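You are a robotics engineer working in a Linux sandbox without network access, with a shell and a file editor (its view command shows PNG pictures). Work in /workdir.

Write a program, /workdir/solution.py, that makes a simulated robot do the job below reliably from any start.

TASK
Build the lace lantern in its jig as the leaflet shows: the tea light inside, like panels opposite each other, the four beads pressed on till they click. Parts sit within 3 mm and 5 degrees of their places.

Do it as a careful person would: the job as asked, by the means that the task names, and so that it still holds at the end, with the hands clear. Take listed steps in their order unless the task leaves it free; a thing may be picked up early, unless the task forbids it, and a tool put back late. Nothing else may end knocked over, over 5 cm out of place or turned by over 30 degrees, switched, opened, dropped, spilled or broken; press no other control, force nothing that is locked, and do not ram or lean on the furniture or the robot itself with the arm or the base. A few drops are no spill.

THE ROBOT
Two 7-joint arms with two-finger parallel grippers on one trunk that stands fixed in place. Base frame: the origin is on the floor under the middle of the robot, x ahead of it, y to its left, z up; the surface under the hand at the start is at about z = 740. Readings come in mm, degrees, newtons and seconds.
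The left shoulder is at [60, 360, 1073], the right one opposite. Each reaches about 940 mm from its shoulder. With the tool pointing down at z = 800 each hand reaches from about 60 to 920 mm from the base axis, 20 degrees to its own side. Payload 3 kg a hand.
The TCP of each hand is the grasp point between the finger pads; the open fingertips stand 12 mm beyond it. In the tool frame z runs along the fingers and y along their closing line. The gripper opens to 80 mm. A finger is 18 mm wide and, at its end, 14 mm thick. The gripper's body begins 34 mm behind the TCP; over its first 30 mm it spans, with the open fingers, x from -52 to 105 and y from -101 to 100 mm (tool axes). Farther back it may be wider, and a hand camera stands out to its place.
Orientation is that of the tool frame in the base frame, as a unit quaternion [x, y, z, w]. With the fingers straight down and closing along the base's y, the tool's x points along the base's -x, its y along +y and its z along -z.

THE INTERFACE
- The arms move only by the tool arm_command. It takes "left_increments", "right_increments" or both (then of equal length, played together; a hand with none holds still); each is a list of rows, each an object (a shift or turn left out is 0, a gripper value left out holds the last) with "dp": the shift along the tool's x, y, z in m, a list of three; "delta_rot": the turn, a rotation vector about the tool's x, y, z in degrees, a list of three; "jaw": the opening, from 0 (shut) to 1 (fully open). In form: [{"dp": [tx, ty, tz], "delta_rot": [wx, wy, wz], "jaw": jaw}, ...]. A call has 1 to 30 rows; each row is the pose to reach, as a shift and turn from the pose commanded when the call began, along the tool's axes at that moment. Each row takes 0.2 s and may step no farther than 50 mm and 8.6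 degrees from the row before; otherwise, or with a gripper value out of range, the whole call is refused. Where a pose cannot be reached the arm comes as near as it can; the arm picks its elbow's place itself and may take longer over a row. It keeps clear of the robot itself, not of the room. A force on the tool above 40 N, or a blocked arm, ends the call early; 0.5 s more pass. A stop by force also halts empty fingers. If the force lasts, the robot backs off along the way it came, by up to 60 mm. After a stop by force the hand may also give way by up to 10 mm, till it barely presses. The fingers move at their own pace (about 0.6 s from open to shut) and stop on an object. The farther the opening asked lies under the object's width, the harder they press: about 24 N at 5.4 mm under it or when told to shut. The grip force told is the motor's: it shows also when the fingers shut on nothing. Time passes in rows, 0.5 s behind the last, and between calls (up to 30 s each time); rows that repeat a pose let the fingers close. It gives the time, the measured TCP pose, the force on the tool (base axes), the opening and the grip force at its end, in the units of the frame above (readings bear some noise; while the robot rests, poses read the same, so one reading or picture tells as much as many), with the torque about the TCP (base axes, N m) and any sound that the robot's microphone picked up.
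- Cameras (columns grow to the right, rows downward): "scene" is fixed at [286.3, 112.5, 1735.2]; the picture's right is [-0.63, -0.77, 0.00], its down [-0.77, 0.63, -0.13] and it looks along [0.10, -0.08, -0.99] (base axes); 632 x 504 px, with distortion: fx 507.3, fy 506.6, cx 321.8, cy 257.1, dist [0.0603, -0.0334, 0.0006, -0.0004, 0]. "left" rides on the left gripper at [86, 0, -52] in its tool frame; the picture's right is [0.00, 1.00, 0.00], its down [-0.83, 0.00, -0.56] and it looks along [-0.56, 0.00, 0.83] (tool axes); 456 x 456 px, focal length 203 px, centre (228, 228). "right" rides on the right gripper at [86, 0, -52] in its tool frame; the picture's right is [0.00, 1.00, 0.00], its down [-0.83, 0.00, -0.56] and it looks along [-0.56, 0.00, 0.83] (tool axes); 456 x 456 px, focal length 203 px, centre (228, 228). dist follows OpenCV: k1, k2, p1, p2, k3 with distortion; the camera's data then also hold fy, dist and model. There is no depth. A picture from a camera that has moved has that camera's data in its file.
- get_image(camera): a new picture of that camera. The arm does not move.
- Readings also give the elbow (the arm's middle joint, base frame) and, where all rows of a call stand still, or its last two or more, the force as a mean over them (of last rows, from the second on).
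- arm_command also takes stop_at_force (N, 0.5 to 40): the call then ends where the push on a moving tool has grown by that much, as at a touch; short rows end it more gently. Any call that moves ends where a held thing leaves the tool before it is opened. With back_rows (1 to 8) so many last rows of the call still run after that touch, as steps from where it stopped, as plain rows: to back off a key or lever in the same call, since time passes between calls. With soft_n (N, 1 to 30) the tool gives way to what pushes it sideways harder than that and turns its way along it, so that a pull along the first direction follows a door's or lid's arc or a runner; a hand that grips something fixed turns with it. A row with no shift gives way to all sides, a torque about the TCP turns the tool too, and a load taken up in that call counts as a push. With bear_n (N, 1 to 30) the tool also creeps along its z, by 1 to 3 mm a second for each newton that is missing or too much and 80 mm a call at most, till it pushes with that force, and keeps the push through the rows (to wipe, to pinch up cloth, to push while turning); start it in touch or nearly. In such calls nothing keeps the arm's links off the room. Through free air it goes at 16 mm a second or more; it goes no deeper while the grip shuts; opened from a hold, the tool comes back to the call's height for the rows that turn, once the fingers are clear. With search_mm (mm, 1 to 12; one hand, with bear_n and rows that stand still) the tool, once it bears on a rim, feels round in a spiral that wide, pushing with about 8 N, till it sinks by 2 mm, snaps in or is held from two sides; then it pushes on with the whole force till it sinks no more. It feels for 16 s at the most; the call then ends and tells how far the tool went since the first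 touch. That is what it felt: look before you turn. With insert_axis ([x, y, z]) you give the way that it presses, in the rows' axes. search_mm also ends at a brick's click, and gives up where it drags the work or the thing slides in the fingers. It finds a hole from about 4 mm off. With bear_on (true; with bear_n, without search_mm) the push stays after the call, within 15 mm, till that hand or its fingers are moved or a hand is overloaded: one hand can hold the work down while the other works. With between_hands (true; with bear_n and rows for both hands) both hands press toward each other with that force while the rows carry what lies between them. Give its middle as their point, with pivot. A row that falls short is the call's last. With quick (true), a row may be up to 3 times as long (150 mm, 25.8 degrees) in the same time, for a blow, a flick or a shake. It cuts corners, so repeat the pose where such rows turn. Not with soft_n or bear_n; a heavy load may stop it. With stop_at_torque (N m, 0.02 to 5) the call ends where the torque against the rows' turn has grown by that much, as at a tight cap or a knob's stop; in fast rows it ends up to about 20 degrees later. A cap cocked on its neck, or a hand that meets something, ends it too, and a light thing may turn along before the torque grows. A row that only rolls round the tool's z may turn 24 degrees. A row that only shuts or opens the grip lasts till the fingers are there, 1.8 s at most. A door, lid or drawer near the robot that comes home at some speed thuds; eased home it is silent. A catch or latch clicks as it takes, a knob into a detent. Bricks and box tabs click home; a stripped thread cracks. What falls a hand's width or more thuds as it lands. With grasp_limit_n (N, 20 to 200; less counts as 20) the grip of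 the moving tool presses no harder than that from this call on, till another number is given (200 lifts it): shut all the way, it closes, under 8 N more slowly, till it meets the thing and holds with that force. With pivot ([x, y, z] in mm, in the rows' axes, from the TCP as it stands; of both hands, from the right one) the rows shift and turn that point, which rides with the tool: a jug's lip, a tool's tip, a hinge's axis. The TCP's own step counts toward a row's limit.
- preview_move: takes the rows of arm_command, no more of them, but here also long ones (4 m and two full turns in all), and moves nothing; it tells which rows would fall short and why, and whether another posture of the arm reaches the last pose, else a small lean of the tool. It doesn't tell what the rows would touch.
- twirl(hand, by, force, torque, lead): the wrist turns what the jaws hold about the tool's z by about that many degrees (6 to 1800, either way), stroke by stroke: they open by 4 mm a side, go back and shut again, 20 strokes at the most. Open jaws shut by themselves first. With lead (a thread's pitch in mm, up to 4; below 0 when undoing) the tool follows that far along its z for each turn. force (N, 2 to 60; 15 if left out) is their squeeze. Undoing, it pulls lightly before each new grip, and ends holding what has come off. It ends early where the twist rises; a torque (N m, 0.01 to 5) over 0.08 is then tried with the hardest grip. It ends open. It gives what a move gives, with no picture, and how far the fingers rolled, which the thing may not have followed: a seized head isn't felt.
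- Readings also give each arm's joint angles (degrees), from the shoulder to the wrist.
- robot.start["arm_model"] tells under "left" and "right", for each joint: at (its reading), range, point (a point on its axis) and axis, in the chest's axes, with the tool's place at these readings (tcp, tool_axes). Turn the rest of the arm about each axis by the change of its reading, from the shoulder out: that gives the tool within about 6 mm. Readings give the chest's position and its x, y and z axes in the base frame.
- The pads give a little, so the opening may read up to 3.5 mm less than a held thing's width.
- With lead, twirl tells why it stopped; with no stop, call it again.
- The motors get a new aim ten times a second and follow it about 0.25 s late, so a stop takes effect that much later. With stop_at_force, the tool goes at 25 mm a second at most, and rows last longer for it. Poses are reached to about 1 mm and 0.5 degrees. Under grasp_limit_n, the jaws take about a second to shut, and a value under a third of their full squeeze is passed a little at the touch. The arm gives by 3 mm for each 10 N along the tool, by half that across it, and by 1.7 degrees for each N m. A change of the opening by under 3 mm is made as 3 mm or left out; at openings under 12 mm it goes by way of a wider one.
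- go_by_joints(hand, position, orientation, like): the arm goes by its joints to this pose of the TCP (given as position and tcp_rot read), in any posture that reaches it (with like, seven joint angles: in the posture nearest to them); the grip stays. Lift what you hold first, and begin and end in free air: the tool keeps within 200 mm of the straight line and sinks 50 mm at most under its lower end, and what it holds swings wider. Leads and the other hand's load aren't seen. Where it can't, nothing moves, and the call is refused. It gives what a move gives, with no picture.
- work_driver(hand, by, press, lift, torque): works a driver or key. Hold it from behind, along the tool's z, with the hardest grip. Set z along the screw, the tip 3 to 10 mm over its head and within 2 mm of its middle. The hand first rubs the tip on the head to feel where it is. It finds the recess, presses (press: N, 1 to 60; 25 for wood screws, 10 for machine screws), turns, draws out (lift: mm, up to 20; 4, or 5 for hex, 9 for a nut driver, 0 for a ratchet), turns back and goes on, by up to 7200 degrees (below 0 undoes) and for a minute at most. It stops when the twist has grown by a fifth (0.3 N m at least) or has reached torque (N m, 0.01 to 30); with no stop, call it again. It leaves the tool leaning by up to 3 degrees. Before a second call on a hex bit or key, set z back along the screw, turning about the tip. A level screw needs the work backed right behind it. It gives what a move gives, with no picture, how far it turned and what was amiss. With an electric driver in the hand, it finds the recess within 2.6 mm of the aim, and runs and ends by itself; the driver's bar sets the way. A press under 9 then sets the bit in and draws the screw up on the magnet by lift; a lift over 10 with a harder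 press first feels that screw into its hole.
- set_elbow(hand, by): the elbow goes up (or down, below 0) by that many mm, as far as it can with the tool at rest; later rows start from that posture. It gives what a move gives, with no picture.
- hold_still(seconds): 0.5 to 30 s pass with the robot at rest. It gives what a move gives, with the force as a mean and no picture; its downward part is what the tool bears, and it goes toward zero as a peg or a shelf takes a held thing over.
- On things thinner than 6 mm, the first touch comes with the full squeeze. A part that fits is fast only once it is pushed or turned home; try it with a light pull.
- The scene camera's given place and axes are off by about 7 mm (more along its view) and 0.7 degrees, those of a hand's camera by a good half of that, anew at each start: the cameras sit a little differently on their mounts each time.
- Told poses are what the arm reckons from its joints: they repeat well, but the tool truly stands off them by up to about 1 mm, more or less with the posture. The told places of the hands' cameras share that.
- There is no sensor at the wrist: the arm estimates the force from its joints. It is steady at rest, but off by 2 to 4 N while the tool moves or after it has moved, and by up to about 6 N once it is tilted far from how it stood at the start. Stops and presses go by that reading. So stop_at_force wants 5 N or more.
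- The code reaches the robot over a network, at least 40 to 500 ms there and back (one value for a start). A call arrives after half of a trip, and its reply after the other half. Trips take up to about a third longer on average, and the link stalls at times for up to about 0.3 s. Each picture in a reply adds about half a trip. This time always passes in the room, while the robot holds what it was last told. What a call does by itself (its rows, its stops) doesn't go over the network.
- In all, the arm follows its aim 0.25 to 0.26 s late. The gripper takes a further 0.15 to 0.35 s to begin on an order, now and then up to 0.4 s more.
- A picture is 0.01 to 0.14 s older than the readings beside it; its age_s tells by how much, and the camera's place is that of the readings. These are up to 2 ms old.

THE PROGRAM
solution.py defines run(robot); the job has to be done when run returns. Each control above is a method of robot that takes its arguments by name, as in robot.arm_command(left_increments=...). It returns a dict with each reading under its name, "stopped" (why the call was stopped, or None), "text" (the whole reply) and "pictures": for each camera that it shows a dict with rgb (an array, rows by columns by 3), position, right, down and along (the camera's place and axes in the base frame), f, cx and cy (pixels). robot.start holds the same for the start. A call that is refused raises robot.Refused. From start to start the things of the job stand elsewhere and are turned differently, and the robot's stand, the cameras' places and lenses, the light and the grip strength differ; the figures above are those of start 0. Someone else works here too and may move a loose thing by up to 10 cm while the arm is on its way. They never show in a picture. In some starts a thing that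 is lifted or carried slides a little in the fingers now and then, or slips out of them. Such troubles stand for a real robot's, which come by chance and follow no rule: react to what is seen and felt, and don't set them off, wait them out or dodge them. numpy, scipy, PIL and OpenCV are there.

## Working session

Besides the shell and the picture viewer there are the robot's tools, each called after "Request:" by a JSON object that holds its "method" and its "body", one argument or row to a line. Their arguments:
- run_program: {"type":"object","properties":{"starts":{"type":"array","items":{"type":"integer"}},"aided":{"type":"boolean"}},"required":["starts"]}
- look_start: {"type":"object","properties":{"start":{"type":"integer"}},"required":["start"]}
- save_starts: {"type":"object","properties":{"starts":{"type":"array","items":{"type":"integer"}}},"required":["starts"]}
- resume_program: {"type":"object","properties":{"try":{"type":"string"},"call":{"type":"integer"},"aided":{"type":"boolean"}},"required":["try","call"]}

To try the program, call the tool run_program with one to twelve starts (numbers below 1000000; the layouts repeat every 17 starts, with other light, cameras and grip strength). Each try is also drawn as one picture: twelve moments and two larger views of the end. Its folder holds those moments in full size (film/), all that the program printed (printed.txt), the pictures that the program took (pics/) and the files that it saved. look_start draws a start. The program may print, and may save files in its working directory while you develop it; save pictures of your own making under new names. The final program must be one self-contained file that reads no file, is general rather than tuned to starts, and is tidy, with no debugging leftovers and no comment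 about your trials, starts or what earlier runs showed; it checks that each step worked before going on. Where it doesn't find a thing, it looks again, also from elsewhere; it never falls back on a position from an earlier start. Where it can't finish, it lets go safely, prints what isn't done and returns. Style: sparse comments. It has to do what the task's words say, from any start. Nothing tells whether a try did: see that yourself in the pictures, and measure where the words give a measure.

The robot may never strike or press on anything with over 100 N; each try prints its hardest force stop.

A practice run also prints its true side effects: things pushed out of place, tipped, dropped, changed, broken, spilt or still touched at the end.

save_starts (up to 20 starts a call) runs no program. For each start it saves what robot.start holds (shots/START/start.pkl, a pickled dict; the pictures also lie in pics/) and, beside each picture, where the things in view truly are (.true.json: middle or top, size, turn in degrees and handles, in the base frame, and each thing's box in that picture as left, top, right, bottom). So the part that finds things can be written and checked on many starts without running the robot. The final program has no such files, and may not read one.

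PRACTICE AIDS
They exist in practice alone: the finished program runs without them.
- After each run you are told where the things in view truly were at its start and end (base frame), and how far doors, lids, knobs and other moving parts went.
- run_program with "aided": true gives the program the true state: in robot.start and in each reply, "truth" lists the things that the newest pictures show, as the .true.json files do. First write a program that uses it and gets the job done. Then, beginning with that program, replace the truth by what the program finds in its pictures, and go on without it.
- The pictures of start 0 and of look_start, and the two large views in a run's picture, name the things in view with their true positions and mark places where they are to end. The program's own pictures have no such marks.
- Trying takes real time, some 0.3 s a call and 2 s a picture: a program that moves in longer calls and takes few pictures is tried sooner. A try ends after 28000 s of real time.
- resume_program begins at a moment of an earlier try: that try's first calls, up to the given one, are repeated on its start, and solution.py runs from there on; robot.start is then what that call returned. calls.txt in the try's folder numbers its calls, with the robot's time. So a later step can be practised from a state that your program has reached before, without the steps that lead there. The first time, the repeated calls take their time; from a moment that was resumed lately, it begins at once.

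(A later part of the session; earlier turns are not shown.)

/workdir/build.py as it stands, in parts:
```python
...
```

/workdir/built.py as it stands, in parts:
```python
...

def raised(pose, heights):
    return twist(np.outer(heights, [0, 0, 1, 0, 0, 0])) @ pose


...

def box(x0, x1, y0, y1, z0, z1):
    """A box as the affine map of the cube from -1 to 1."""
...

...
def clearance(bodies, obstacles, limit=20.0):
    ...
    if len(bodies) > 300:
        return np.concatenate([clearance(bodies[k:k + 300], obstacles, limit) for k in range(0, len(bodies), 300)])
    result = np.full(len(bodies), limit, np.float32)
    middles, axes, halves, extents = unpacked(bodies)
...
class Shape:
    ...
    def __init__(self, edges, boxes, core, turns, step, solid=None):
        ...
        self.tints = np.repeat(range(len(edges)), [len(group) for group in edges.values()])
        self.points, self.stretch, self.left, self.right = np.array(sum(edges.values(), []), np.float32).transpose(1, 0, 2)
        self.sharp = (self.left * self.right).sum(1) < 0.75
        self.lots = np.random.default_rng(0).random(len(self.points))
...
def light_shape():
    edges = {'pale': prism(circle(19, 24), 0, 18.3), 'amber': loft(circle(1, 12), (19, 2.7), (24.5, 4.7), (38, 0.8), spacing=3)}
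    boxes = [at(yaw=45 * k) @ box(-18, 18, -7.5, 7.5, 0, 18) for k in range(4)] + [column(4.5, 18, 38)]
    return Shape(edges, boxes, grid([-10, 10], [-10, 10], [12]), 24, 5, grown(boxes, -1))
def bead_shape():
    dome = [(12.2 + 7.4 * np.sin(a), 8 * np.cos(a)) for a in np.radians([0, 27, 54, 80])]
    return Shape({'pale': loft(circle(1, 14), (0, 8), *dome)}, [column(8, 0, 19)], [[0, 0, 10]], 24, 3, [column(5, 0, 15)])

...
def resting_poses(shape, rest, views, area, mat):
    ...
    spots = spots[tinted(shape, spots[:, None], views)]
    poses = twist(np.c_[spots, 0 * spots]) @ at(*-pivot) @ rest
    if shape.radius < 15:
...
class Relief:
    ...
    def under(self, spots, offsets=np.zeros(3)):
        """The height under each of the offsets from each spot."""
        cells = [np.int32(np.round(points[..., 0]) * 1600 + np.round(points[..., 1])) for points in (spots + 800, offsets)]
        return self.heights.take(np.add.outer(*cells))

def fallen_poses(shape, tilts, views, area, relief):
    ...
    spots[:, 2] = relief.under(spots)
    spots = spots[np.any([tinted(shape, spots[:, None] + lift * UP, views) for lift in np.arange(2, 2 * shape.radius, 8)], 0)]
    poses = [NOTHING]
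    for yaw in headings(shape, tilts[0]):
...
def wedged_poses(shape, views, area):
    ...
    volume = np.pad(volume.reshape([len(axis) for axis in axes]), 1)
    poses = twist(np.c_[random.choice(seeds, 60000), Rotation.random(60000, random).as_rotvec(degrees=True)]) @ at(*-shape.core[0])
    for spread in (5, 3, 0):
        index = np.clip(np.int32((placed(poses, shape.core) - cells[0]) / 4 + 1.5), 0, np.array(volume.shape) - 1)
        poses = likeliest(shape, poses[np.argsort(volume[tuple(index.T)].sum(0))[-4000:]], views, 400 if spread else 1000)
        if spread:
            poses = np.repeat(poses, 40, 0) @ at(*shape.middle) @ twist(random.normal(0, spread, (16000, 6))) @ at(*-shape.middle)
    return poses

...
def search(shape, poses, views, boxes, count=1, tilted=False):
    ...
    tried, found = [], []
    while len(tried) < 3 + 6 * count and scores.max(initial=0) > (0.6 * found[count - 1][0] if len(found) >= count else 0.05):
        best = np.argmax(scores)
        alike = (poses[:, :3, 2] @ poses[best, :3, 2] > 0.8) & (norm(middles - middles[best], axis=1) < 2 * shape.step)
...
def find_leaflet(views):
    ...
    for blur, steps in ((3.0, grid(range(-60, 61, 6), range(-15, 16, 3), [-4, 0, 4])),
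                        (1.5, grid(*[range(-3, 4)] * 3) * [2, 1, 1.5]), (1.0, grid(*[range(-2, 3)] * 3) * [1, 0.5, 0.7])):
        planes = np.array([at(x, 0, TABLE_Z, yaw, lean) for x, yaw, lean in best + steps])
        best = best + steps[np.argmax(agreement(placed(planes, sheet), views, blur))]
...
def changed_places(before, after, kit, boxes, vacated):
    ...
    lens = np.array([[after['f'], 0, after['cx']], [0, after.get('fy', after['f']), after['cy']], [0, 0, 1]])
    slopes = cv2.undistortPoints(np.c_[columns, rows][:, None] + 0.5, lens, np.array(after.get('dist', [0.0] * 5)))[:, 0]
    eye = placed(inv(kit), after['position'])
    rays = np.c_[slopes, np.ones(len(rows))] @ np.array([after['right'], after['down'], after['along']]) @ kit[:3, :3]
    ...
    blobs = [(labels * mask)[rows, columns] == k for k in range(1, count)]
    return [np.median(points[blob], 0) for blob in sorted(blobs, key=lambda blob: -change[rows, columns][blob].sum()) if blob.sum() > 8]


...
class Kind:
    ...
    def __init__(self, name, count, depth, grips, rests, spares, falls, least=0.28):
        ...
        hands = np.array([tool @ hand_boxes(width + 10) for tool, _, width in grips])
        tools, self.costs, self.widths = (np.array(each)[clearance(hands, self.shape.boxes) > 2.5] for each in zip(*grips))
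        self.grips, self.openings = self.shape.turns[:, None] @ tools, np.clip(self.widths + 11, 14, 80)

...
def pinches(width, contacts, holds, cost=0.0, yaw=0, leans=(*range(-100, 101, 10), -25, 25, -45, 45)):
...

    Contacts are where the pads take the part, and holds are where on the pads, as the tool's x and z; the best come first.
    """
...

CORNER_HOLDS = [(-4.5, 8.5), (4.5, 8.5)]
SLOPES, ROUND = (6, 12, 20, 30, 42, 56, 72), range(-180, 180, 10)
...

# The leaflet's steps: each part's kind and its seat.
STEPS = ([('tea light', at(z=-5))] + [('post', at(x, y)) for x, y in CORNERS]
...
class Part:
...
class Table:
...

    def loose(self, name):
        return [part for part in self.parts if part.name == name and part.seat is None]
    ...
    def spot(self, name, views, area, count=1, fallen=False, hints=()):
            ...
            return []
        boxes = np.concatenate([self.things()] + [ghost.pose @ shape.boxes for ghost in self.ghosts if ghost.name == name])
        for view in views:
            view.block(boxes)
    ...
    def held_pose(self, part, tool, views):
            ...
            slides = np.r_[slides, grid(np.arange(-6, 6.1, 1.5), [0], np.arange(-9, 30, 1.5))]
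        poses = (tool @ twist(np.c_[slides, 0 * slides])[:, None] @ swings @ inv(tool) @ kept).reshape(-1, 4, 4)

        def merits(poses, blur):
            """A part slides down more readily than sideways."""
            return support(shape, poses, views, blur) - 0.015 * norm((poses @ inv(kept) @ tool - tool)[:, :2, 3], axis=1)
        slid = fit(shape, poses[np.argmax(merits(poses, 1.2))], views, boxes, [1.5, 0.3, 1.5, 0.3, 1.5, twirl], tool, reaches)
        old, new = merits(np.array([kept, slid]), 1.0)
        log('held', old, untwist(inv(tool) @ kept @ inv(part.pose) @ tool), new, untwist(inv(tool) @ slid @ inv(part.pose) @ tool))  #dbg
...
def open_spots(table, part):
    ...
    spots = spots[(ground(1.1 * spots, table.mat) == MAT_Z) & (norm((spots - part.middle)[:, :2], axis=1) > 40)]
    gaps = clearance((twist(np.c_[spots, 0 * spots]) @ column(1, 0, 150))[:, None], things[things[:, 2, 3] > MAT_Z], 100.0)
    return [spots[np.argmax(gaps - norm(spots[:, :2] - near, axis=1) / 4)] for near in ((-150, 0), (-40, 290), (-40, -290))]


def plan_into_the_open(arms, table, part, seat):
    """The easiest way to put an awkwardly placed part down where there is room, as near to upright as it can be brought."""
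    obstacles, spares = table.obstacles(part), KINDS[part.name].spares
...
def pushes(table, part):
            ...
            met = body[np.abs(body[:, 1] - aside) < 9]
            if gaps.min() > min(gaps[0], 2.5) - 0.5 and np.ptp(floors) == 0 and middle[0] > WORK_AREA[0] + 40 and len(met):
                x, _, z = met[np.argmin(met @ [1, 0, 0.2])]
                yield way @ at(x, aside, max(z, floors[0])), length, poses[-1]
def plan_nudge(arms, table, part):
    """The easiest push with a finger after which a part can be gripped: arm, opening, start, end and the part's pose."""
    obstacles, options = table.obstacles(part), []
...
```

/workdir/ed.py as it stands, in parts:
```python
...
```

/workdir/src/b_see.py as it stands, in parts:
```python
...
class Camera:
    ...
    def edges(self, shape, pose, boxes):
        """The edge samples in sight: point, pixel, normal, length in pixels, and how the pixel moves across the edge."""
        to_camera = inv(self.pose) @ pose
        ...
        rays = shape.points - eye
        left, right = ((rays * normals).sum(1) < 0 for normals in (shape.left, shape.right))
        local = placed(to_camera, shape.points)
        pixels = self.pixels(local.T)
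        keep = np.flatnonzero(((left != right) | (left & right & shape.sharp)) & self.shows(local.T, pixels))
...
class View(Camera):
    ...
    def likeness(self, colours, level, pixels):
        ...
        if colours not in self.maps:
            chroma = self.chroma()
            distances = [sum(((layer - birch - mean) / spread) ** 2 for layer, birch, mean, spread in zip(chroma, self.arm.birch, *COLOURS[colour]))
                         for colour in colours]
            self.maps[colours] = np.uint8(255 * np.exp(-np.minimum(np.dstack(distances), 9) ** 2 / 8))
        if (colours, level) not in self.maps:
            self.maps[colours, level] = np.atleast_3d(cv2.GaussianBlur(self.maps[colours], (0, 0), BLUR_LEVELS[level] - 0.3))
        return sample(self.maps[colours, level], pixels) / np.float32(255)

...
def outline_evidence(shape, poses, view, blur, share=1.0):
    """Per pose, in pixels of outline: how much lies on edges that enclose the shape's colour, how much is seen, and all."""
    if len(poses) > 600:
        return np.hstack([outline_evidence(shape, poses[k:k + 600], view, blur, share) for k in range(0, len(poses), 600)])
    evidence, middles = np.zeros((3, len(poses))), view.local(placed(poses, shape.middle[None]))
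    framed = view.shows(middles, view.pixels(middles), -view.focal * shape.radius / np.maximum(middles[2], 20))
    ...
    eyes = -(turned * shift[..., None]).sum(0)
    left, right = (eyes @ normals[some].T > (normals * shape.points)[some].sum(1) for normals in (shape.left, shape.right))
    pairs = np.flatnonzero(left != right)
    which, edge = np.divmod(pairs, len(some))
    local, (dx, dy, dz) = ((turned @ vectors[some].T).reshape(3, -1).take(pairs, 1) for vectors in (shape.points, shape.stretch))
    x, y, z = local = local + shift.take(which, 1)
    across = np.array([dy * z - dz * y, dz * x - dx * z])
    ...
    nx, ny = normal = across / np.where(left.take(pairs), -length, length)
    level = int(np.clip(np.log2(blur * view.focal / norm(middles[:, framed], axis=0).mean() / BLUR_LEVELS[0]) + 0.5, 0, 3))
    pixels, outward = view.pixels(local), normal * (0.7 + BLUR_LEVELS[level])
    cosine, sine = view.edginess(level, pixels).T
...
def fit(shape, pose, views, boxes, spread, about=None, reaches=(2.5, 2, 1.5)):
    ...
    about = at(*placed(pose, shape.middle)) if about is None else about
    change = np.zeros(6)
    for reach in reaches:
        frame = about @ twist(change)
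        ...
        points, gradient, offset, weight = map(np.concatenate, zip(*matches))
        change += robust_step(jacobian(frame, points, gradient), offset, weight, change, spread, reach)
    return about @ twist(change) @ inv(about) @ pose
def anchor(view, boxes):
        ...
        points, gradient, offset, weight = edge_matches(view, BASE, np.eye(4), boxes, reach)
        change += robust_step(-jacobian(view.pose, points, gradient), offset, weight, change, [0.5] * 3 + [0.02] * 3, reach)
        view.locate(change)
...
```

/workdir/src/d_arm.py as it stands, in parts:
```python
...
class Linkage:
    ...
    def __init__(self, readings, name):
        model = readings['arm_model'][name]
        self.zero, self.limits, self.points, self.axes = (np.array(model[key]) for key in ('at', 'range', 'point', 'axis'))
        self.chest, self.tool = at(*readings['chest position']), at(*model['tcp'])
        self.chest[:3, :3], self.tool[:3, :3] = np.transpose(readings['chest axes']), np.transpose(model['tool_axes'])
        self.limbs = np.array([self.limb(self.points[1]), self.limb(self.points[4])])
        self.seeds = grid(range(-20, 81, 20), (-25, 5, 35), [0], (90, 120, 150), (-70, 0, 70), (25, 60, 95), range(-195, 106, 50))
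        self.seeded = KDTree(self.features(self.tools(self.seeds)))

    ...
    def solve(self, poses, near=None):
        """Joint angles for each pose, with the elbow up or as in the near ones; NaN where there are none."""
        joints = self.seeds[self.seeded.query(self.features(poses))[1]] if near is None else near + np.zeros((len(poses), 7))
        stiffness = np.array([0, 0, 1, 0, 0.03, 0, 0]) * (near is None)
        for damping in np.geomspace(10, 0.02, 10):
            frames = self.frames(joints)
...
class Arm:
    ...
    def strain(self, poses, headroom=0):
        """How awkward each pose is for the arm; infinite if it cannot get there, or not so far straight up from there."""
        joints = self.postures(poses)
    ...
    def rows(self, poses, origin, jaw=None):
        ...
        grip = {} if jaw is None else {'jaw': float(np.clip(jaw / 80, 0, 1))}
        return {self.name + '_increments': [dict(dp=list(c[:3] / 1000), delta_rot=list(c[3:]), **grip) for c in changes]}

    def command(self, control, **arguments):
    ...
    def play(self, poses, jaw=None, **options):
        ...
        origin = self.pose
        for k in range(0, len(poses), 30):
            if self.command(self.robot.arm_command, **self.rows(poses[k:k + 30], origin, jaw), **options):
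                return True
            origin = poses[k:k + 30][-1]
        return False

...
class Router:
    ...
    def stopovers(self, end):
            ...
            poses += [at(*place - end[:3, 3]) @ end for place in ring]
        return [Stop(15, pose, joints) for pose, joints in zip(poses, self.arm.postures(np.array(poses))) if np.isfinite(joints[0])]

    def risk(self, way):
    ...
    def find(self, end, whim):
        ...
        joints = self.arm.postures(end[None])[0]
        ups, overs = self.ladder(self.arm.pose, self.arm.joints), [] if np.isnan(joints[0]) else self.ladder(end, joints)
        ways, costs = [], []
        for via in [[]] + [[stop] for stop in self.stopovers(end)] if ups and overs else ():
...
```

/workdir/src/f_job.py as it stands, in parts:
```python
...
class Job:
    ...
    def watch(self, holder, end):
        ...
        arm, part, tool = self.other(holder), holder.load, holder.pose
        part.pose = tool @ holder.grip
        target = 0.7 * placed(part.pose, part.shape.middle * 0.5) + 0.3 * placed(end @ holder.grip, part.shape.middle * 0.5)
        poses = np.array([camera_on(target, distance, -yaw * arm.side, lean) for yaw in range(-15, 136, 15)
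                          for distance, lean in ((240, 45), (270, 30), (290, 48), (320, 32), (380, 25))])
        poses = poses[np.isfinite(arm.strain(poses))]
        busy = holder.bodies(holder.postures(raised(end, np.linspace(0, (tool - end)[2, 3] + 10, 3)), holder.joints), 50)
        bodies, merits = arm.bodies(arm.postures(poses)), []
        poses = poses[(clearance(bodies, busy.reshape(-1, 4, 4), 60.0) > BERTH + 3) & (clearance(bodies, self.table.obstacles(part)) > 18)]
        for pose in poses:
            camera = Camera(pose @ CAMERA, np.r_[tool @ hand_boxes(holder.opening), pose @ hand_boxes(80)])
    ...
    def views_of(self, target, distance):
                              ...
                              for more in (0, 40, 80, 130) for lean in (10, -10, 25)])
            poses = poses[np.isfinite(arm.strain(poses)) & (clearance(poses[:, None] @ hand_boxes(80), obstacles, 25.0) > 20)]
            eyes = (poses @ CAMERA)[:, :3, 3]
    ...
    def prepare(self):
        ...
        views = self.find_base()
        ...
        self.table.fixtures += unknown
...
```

```bash
cd /workdir; cp -r src src_v8; cat > e5.py <<'E'
from ed import *
sub('a_','''        self.points, self.stretch, self.left, self.right = np.array(sum(edges.values(), []), np.float32).transpose(1, 0, 2)
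''','''        samples = np.array(sum(edges.values(), []), np.float32)
        self.points, self.stretch, self.left, self.right = samples.transpose(1, 0, 2)
''')
sub('a_','''    edges = {'pale': prism(circle(19, 24), 0, 18.3), 'amber': loft(''','''    edges = {'pale': prism(circle(19, 24), 0, 18.3),
             'amber': loft(''')
sub('a_','''    return Shape({'pale': loft(circle(1, 14), (0, 8), *dome)}, [column(8, 0, 19)],''','''    edges = {'pale': loft(circle(1, 14), (0, 8), *dome)}
    return Shape(edges, [column(8, 0, 19)],''')
sub('b_','"""The edge samples in sight: point, pixel, normal, length in pixels, and how the pixel moves across the edge."""','"""The edge samples in sight: point, pixel, normal, length in pixels, and gradient across the edge."""')
sub('b_','''            chroma = self.chroma()
            distances = [sum(((layer - birch - mean) / spread) ** 2 for layer, birch, mean, spread in zip(chroma, self.arm.birch, *COLOURS[colour]))
                         for colour in colours]
''','''            chroma = [layer - birch for layer, birch in zip(self.chroma(), self.arm.birch)]
            distances = [sum(((layer - mean) / spread) ** 2 for layer, mean, spread in zip(chroma, *COLOURS[colour]))
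                         for colour in colours]
''')
sub('b_','''            self.maps[colours, level] = np.atleast_3d(cv2.GaussianBlur(self.maps[colours], (0, 0), BLUR_LEVELS[level] - 0.3))
''','''            blurred = cv2.GaussianBlur(self.maps[colours], (0, 0), BLUR_LEVELS[level] - 0.3)
            self.maps[colours, level] = np.atleast_3d(blurred)
''')
sub('b_','"""Per pose, in pixels of outline: how much lies on edges that enclose the shape\'s colour, how much is seen, and all."""','"""Per pose, in pixels of outline: what lies on edges that enclose the shape\'s colour, what is seen, and all."""')
sub('b_','''        return np.hstack([outline_evidence(shape, poses[k:k + 600], view, blur, share) for k in range(0, len(poses), 600)])
''','''        return np.hstack([outline_evidence(shape, some, view, blur, share) for some in batches(poses, 600)])
''')
sub('a_','''        return np.concatenate([clearance(bodies[k:k + 300], obstacles, limit) for k in range(0, len(bodies), 300)])
''','''        return np.concatenate([clearance(some, obstacles, limit) for some in batches(bodies, 300)])
''')
sub('a_','''def box(x0, x1, y0, y1, z0, z1):''','''def batches(items, size):
    return [items[k:k + size] for k in range(0, len(items), size)]


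def box(x0, x1, y0, y1, z0, z1):''')
sub('d_','''        for k in range(0, len(poses), 30):
            if self.command(self.robot.arm_command, **self.rows(poses[k:k + 30], origin, jaw), **options):
                return True
            origin = poses[k:k + 30][-1]
''','''        for some in batches(poses, 30):
            if self.command(self.robot.arm_command, **self.rows(some, origin, jaw), **options):
                return True
            origin = some[-1]
''')
sub('b_','''.sum(1) for normals in (shape.left, shape.right))
    pairs''','''.sum(1)
                   for normals in (shape.left, shape.right))
    pairs''')
sub('b_','''.take(pairs, 1) for vectors in (shape.points, shape.stretch))''','''.take(pairs, 1)
                           for vectors in (shape.points, shape.stretch))''')
sub('b_','''    level = int(np.clip(np.log2(blur * view.focal / norm(middles[:, framed], axis=0).mean() / BLUR_LEVELS[0]) + 0.5, 0, 3))
''','''    distance = norm(middles[:, framed], axis=0).mean()
    level = int(np.clip(np.log2(blur * view.focal / distance / BLUR_LEVELS[0]) + 0.5, 0, 3))
''')
sub('b_','''    change = np.zeros(6)
    for reach in (2, 1.5):''','''    change, spread = np.zeros(6), [0.5] * 3 + [0.02] * 3
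    for reach in (2, 1.5):''')
sub('b_','''change, [0.5] * 3 + [0.02] * 3, reach)''','''change, spread, reach)''')
sub('c_','''        cells = [np.int32(np.round(points[..., 0]) * 1600 + np.round(points[..., 1])) for points in (spots + 800, offsets)]
''','''        cells = [np.int32(np.round(points[..., :2]) @ (1600, 1)) for points in (spots + 800, offsets)]
''')
sub('c_','''    spots = spots[np.any([tinted(shape, spots[:, None] + lift * UP, views) for lift in np.arange(2, 2 * shape.radius, 8)], 0)]
''','''    levels = np.outer(np.arange(2, 2 * shape.radius, 8), UP)
    spots = spots[np.any([tinted(shape, spots[:, None] + level, views) for level in levels], 0)]
''')
sub('c_','''    poses = twist(np.c_[random.choice(seeds, 60000), Rotation.random(60000, random).as_rotvec(degrees=True)]) @ at(*-shape.core[0])
''','''    draws = np.c_[random.choice(seeds, 60000), Rotation.random(60000, random).as_rotvec(degrees=True)]
    poses = twist(draws) @ at(*-shape.core[0])
''')
sub('c_','''        poses = likeliest(shape, poses[np.argsort(volume[tuple(index.T)].sum(0))[-4000:]], views, 400 if spread else 1000)
        if spread:
            poses = np.repeat(poses, 40, 0) @ at(*shape.middle) @ twist(random.normal(0, spread, (16000, 6))) @ at(*-shape.middle)
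''','''        poses = poses[np.argsort(volume[tuple(index.T)].sum(0))[-4000:]]
        poses = likeliest(shape, poses, views, 400 if spread else 1000)
        if spread:
            changes = at(*shape.middle) @ twist(random.normal(0, spread, (16000, 6))) @ at(*-shape.middle)
            poses = np.repeat(poses, 40, 0) @ changes
''')
sub('c_','''    while len(tried) < 3 + 6 * count and scores.max(initial=0) > (0.6 * found[count - 1][0] if len(found) >= count else 0.05):
''','''    for _ in range(3 + 6 * count):
        if scores.max(initial=0) <= (0.6 * found[count - 1][0] if len(found) >= count else 0.05):
            break
''')
sub('c_','''                        (1.5, grid(*[range(-3, 4)] * 3) * [2, 1, 1.5]), (1.0, grid(''','''                        (1.5, grid(*[range(-3, 4)] * 3) * [2, 1, 1.5]),
                        (1.0, grid(''')
sub('c_','''    slopes = cv2.undistortPoints(np.c_[columns, rows][:, None] + 0.5, lens, np.array(after.get('dist', [0.0] * 5)))[:, 0]
''','''    distortion = np.array(after.get('dist', [0.0] * 5))
    slopes = cv2.undistortPoints(np.c_[columns, rows][:, None] + 0.5, lens, distortion)[:, 0]
''')
sub('c_','''    return [np.median(points[blob], 0) for blob in sorted(blobs, key=lambda blob: -change[rows, columns][blob].sum()) if blob.sum() > 8]
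''','''    blobs.sort(key=lambda blob: -change[rows, columns][blob].sum())
    return [np.median(points[blob], 0) for blob in blobs if blob.sum() > 8]
''')
sub('d_','''        self.zero, self.limits, self.points, self.axes = (np.array(model[key]) for key in ('at', 'range', 'point', 'axis'))
''','''        self.zero, self.limits = np.array(model['at']), np.array(model['range'])
        self.points, self.axes = np.array(model['point']), np.array(model['axis'])
''')
sub('d_','''(-70, 0, 70), (25, 60, 95), range(-195, 106, 50))''','''(-70, 0, 70), (25, 60, 95),
                          range(-195, 106, 50))''')
sub('d_','''        joints = self.seeds[self.seeded.query(self.features(poses))[1]] if near is None else near + np.zeros((len(poses), 7))
        stiffness = np.array([0, 0, 1, 0, 0.03, 0, 0]) * (near is None)
''','''        if near is None:
            joints, stiffness = self.seeds[self.seeded.query(self.features(poses))[1]], np.array([0, 0, 1, 0, 0.03, 0, 0])
        else:
            joints, stiffness = near + np.zeros((len(poses), 7)), np.zeros(7)
'''.replace("            joints, stiffness = self.seeds[self.seeded.query(self.features(poses))[1]], np.array([0, 0, 1, 0, 0.03, 0, 0])\n","            joints = self.seeds[self.seeded.query(self.features(poses))[1]]\n            stiffness = np.array([0, 0, 1, 0, 0.03, 0, 0])\n"))
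sub('d_','"""How awkward each pose is for the arm; infinite if it cannot get there, or not so far straight up from there."""','"""How awkward each pose is for the arm; infinite if the pose or the headroom over it is out of reach."""')
sub('d_','''        return {self.name + '_increments': [dict(dp=list(c[:3] / 1000), delta_rot=list(c[3:]), **grip) for c in changes]}
''','''        rows = [dict(dp=list(change[:3] / 1000), delta_rot=list(change[3:]), **grip) for change in changes]
        return {self.name + '_increments': rows}
''')
sub('d_','''        return [Stop(15, pose, joints) for pose, joints in zip(poses, self.arm.postures(np.array(poses))) if np.isfinite(joints[0])]
''','''        postures = self.arm.postures(np.array(poses))
        return [Stop(15, pose, joints) for pose, joints in zip(poses, postures) if np.isfinite(joints[0])]
''')
sub('d_','''        ups, overs = self.ladder(self.arm.pose, self.arm.joints), [] if np.isnan(joints[0]) else self.ladder(end, joints)
''','''        ups = self.ladder(self.arm.pose, self.arm.joints)
        overs = [] if np.isnan(joints[0]) else self.ladder(end, joints)
''')
sub('e_','''        tools, self.costs, self.widths = (np.array(each)[clearance(hands, self.shape.boxes) > 2.5] for each in zip(*grips))
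''','''        possible = clearance(hands, self.shape.boxes) > 2.5
        tools, self.costs, self.widths = (np.array(each)[possible] for each in zip(*grips))
''')
sub('e_','''    Contacts are where the pads take the part, and holds are where on the pads, as the tool's x and z; the best come first.''','''    Contacts are where the pads take the part, holds are where on the pads, as the tool's x and z; best first.''')
between('e_','CORNER_HOLDS = [',"# The leaflet's steps",'''def panel_grips():
    """By the faces at the top or at a corner, or across the edges."""
    grips = pinches(2, on_axis(75, 83), [(0, 3.5), (0, 6.5)])
    for corner in grid([-1, 1], [0], [-1, 1]):
        grips += pinches(2, 48 * UP + corner * [(23, 0, 34), (32, 0, 42.5)], [(0, 7.5)], 2, 0, ROUND)
    holds = [(0, 6), (0, 11.8), (-9, 13.4), (9, 13.4)]
    return grips + pinches(75, on_axis(86, 60, 35, 10), holds, 3, 90, range(-140, 141, 10))


CORNER_HOLDS = [(-4.5, 8.5), (4.5, 8.5)]
SLOPES, ROUND = (6, 12, 20, 30, 42, 56, 72), range(-180, 180, 10)
PANEL = dict(count=2, depth=POST_TOP, rests=tipped(0), falls=[propped(at(roll=90), SLOPES, range(0, 181, 45))],
             spares=[at(y=25, roll=20) @ at(pitch=90), at(y=32, roll=20), at(roll=90)], grips=panel_grips())
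KINDS = {kind.name: kind for kind in (
    Kind('post', count=4, depth=12, rests=[at(z=2)], spares=tipped(90),
         falls=[propped(at(pitch=90), SLOPES, (0, 180)), propped(at())],
         grips=pinches(16, on_axis(78.5, 88, 60, 35, 10), [(0, 6), (0, 10)] + CORNER_HOLDS,
                       leans=range(-140, 141, 10))),
    Kind('pink panel', **PANEL),
    Kind('teal panel', **PANEL),
    Kind('roof', count=1, depth=6, rests=tipped(0), spares=tipped(0, 25, 45, 122),
         falls=[propped(at(), SLOPES), propped(at(pitch=122), SLOPES[1:4:2])],
         grips=pinches(16, on_axis(39), [(0, 3), (0, 6)] + CORNER_HOLDS, leans=range(-130, 131, 10))
         + pinches(62, [(x, 0, 7) for x in (0, -18, 18)], [(0, 6)], 3, 0, ROUND)),
    Kind('frame', count=1, depth=17, rests=[at(z=8)], spares=tipped(0, 25),
         falls=[propped(at(), SLOPES, range(0, 360, 45))],
         grips=pinches(27, [(x, 40.5, 4) for x in (0, -16, 16)], [(0, 2), (0, 5), (0, 8), (0, 9.5)] + CORNER_HOLDS)),
    Kind('tea light', count=1, depth=5, rests=tipped(0), spares=tipped(0, 25, 45, 90),
         falls=[propped(at(), SLOPES[1:5]), propped(at(pitch=90)), propped(at(pitch=136))],
         grips=pinches(38, on_axis(12, 9), [(0, 7), (0, 9)] + CORNER_HOLDS, leans=range(-170, 171, 10))),
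    Kind('bead', count=4, depth=9, rests=tipped(0, 90), spares=tipped(0, 10, 20, 90), least=0.24,
         falls=[propped(at()), propped(at(pitch=90))],
         grips=pinches(16, on_axis(8, 11), [(0, 5.5), (0, 8.5)] + CORNER_HOLDS,
                       leans=(*range(-120, 121, 10), -25, 25))))}

''')
sub('e_','''        boxes = np.concatenate([self.things()] + [ghost.pose @ shape.boxes for ghost in self.ghosts if ghost.name == name])
''','''        boxes = np.concatenate([self.things()] + [seen.pose @ shape.boxes for seen in self.ghosts if seen.name == name])
''')
sub('e_','''            return support(shape, poses, views, blur) - 0.015 * norm((poses @ inv(kept) @ tool - tool)[:, :2, 3], axis=1)
        slid = fit(shape, poses[np.argmax(merits(poses, 1.2))], views, boxes, [1.5, 0.3, 1.5, 0.3, 1.5, twirl], tool, reaches)
''','''            sideways = norm((poses @ inv(kept) @ tool - tool)[:, :2, 3], axis=1)
            return support(shape, poses, views, blur) - 0.015 * sideways

        slid = poses[np.argmax(merits(poses, 1.2))]
        slid = fit(shape, slid, views, boxes, [1.5, 0.3, 1.5, 0.3, 1.5, twirl], tool, reaches)
''')
sub('e_','''    gaps = clearance((twist(np.c_[spots, 0 * spots]) @ column(1, 0, 150))[:, None], things[things[:, 2, 3] > MAT_Z], 100.0)
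    return [spots[np.argmax(gaps - norm(spots[:, :2] - near, axis=1) / 4)] for near in ((-150, 0), (-40, 290), (-40, -290))]
''','''    gaps = clearance((shifted(spots) @ column(1, 0, 150))[:, None], things[things[:, 2, 3] > MAT_Z], 100.0)
    return [spots[np.argmax(gaps - norm(spots[:, :2] - near, axis=1) / 4)]
            for near in ((-150, 0), (-40, 290), (-40, -290))]
''')
sub('a_','''def raised(pose, heights):
    return twist(np.outer(heights, [0, 0, 1, 0, 0, 0])) @ pose
''','''def shifted(offsets):
    return twist(np.c_[offsets, np.zeros_like(offsets)])


def raised(pose, heights):
    return shifted(np.outer(heights, UP)) @ pose
''')
sub('c_','twist(np.c_[spots, 0 * spots])','shifted(spots)')
sub('e_','twist(np.c_[slides, 0 * slides])','shifted(slides)')
sub('e_','"""The easiest way to put an awkwardly placed part down where there is room, as near to upright as it can be brought."""','"""The easiest way to put an awkwardly placed part down where there is room, as near to upright as it can be."""')
sub('e_','''            if gaps.min() > min(gaps[0], 2.5) - 0.5 and np.ptp(floors) == 0 and middle[0] > WORK_AREA[0] + 40 and len(met):
''','''            free = gaps.min() > min(gaps[0], 2.5) - 0.5 and np.ptp(floors) == 0
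            if free and len(met) and middle[0] > WORK_AREA[0] + 40:
''')
sub('e_','"""The easiest push with a finger after which a part can be gripped: arm, opening, start, end and the part\'s pose."""','"""The easiest push with a finger after which a part can be gripped: arm, opening, start, end and new pose."""')
sub('f_','''        target = 0.7 * placed(part.pose, part.shape.middle * 0.5) + 0.3 * placed(end @ holder.grip, part.shape.middle * 0.5)
''','''        target = placed(0.7 * part.pose + 0.3 * end @ holder.grip, part.shape.middle / 2)
''')
sub('f_','''        busy = holder.bodies(holder.postures(raised(end, np.linspace(0, (tool - end)[2, 3] + 10, 3)), holder.joints), 50)
        bodies, merits = arm.bodies(arm.postures(poses)), []
        poses = poses[(clearance(bodies, busy.reshape(-1, 4, 4), 60.0) > BERTH + 3) & (clearance(bodies, self.table.obstacles(part)) > 18)]
''','''        descent = raised(end, np.linspace(0, (tool - end)[2, 3] + 10, 3))
        busy = holder.bodies(holder.postures(descent, holder.joints), 50).reshape(-1, 4, 4)
        bodies, merits = arm.bodies(arm.postures(poses)), []
        poses = poses[(clearance(bodies, busy, 60.0) > BERTH + 3) & (clearance(bodies, obstacles) > 18)]
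''')
sub('f_','''        part.pose = tool @ holder.grip
        target''','''        part.pose, obstacles = tool @ holder.grip, self.table.obstacles(part)
        target''')
sub('f_','''            poses = poses[np.isfinite(arm.strain(poses)) & (clearance(poses[:, None] @ hand_boxes(80), obstacles, 25.0) > 20)]
''','''            roomy = clearance(poses[:, None] @ hand_boxes(80), obstacles, 25.0) > 20
            poses = poses[roomy & np.isfinite(arm.strain(poses))]
''')
sub('f_','''        unknown = [box(-250, 150, -400, 400, MAT_Z, 115), box(150, 400, -400, 400, MAT_Z, 60), box(240, 400, -400, 400, 60, 240)]
''','''        unknown = [box(-250, 150, -400, 400, MAT_Z, 115), box(150, 400, -400, 400, MAT_Z, 60),
                   box(240, 400, -400, 400, 60, 240)]
''')
sub('f_','''            stops = [tool_pose((x, y * arm.side, z), 0, lean) for x, y, z, lean in ((30, 230, 230, -20), (100, 165, 215, -34), (30, 90, 230, -20))]
''','''            stops = [tool_pose((x, y * arm.side, z), 0, lean)
                     for x, y, z, lean in ((30, 230, 230, -20), (100, 165, 215, -34), (30, 90, 230, -20))]
''')
sub('f_','''        for place in sorted(grid([-120, 110], [-280, -95, 95, 280], [10]), key=lambda place: norm(place - (leads + [UP])[0])):
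''','''        likely = leads[0] if leads else UP
        for place in sorted(grid([-120, 110], [-280, -95, 95, 280], [10]), key=lambda place: norm(place - likely)):
''')
sub('f_','''            while sum(part.name == name for part in table.parts) < kind.count and self.vain_hunts[name] < 1 + 2 * (name == needed):
''','''            while table.count(name) < kind.count and self.vain_hunts[name] < (3 if name == needed else 1):
''')
sub('e_','''    def loose(self, name):''','''    def count(self, name):
        return sum(part.name == name for part in self.parts)

    def loose(self, name):''')
sub('f_','''        if score < 0.4 * min(part.score, 0.6) or any(other > score + 0.15 and misfit(part.shape, there, pose)[1] > 4 for other, there in nearby):
''','''        elsewhere = any(other > score + 0.15 and misfit(part.shape, there, pose)[1] > 4 for other, there in nearby)
        if elsewhere or score < 0.4 * min(part.score, 0.6):
''')
sub('f_','''        tips = np.array([tool_pose(top + (17 if bead else 17 + shortfall(75)) * UP, heading + yaw) for yaw in range(0, 360, 45 if bead else 180)])
''','''        above = top + (17 if bead else 17 + shortfall(75)) * UP
        tips = np.array([tool_pose(above, heading + yaw) for yaw in range(0, 360, 45 if bead else 180)])
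''')
between('f_','''        for part in loose:
            if 'panel' in name and part.pose''','''        if plan.cost > (8''','''
        def planned(part, pose):
            return best_plan(self.arms, part, pose, seat, table.obstacles(part))

        def bother(plan):
            carrying = norm(plan.part.middle - seat[:3, 3]) / 100 * (name == 'bead')
            return plan.cost + carrying - 100 * plan.part.in_the_way

        for part in loose:
            if 'panel' in name and part.pose[2, 2] < 0.99:  # A panel may go in either way up.
                ends = part.pose, part.pose @ at(z=96, pitch=180)
                part.pose = min(ends, key=lambda pose: (planned(part, pose).cost, -pose[2, 2]))
        plan = min((planned(part, part.pose) for part in loose), key=bother)
''')
E
python3 e5.py; grep -n '.\{121,\}' src/*.py | grep -v '#dbg' | cut -c5-200; python3 build.py; cat mock.py | head -60
```

```text
2060 lines
from dev import *
import collections
from numpy.linalg import inv,norm
OUT=[]; ST=collections.Counter()
def setq(a,q):
    T=a.linkage.tools(q[None])[0]; a.readings[a.name+'_joint angles']=list(q); a.readings[a.name+'_position']=list(T[:3,3]); a.readings[a.name+'_tcp_rot']=list(S.Rotation.from_matrix(T[:3,:3]).as_quat())
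def play(a,poses,jaw=None,**o):
    if jaw is not None:
        a.readings[a.name+'_gripper_width']=jaw if jaw or not a.want else a.want-0.5; return False
    q=a.joints
    for P in poses[::-1][::3][::-1]:
        n=a.postures(P[None],q)[0]
        if np.isnan(n[0]): ST['short']+=1; return False
        q=n; setq(a,q)
    return False
def swing(a,pose,q,more=0):
    ST['swings']+=1
    pl=a.linkage.tools(np.linspace(a.joints,q,13))[:,:3,3]; b=norm(pl-np.linspace(pl[0],pl[-1],13),axis=1).max(); ST['legs']+=1+int(np.sqrt(b/50))
    setq(a,q)
S.Arm.play=play; S.Arm.swing=swing; S.Arm.reaches=lambda a,p:True; S.Arm.want=0
find=S.Router.find
def f2(r,end,whim):
    w=find(r,end,whim)
    if not w: return w
    ST['via']+=len(w)>2
    if r.arm.load: ST['zmax']=max(ST['zmax'],int(max(s.pose[2,3] for s in w)))
    return w
S.Router.find=f2
def take(J,plan):
    a,p=plan.arm,plan.part
    lean=lambda T:np.degrees(np.arccos(-0.999999*T[2,2]))
    OUT.append(f"{p.name[:4]}{a.name[0].upper()}{plan.cost:.0f}"+(f"({lean(plan.grasp):.0f}/{lean(plan.goal@inv(p.pose)@plan.grasp):.0f})" if plan.cost>4 else ''))
    a.mishaps.append(plan.grasp); J.travel(a,S.at(z=40)@plan.grasp,plan.opening); a.go(plan.grasp); a.want=plan.width; a.set_jaw(0); a.want=0
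    a.grip=inv(a.pose)@p.pose; a.load,a.origin=p,p.pose; a.mishaps.pop()
S.Job.take=take
def insert(J,a,goal,attempt): a.go(goal@inv(a.grip)); a.snapped=True; return True
S.Job.insert=insert
S.Job.measure=lambda J,a:setattr(a.load,'pose',a.pose@a.grip)
S.Job.lantern_views=lambda J:[]
S.Table.check=lambda *a:1; S.Table.goal=lambda t,p,seat,v:seat
S.Job.look=lambda J,a:None
def stock(J,*a):
    J.withdraw()
    for p in J.table.parts:
        if not p.sure:
            ST['views']=min(ST['views'] or 9,len(J.views_of(p.middle,110+2.5*p.shape.radius))); p.sure=True; p.hemmed=None
            if 'panel' in p.name and 0.3<abs(p.pose[2,1])<0.4: p.pose=S.at(*p.middle[:2],-17,np.degrees(np.arctan2(p.pose[1,1],p.pose[0,1])))@S.at(roll=90)@S.at(z=-48)
            elif p.pose[2,2]>0.9: p.pose=S.at(*p.pose[:2,3],S.ground(p.middle,J.table.mat))
            else: p.pose=S.at(z=S.ground(p.middle,J.table.mat)-S.placed(p.pose,p.shape.points)[:,2].min())@p.pose
S.Job.take_stock=stock
S.Job.prepare=lambda J:True
def lg(*a):
    if a[0] in('SETBACK','NO WAY','SHORT','nudge'): OUT.append('['+' '.join(' '.join(str(x).split()) for x in a)[:150]+']')
    if a[0]=='watch': W.append((a[1],a[2],*a[4]))
S.log=lg; S.print=lambda *a: OUT.append(a[0]) if a[0].startswith('Not') else None
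W=[]
def ready(n):
    J=truth_job(n); OUT.clear(); ST.clear(); W.clear()
    for p in J.table.parts: p.sure=True
    for a in J.arms: setq(a,a.postures(a.home[None])[0])
```

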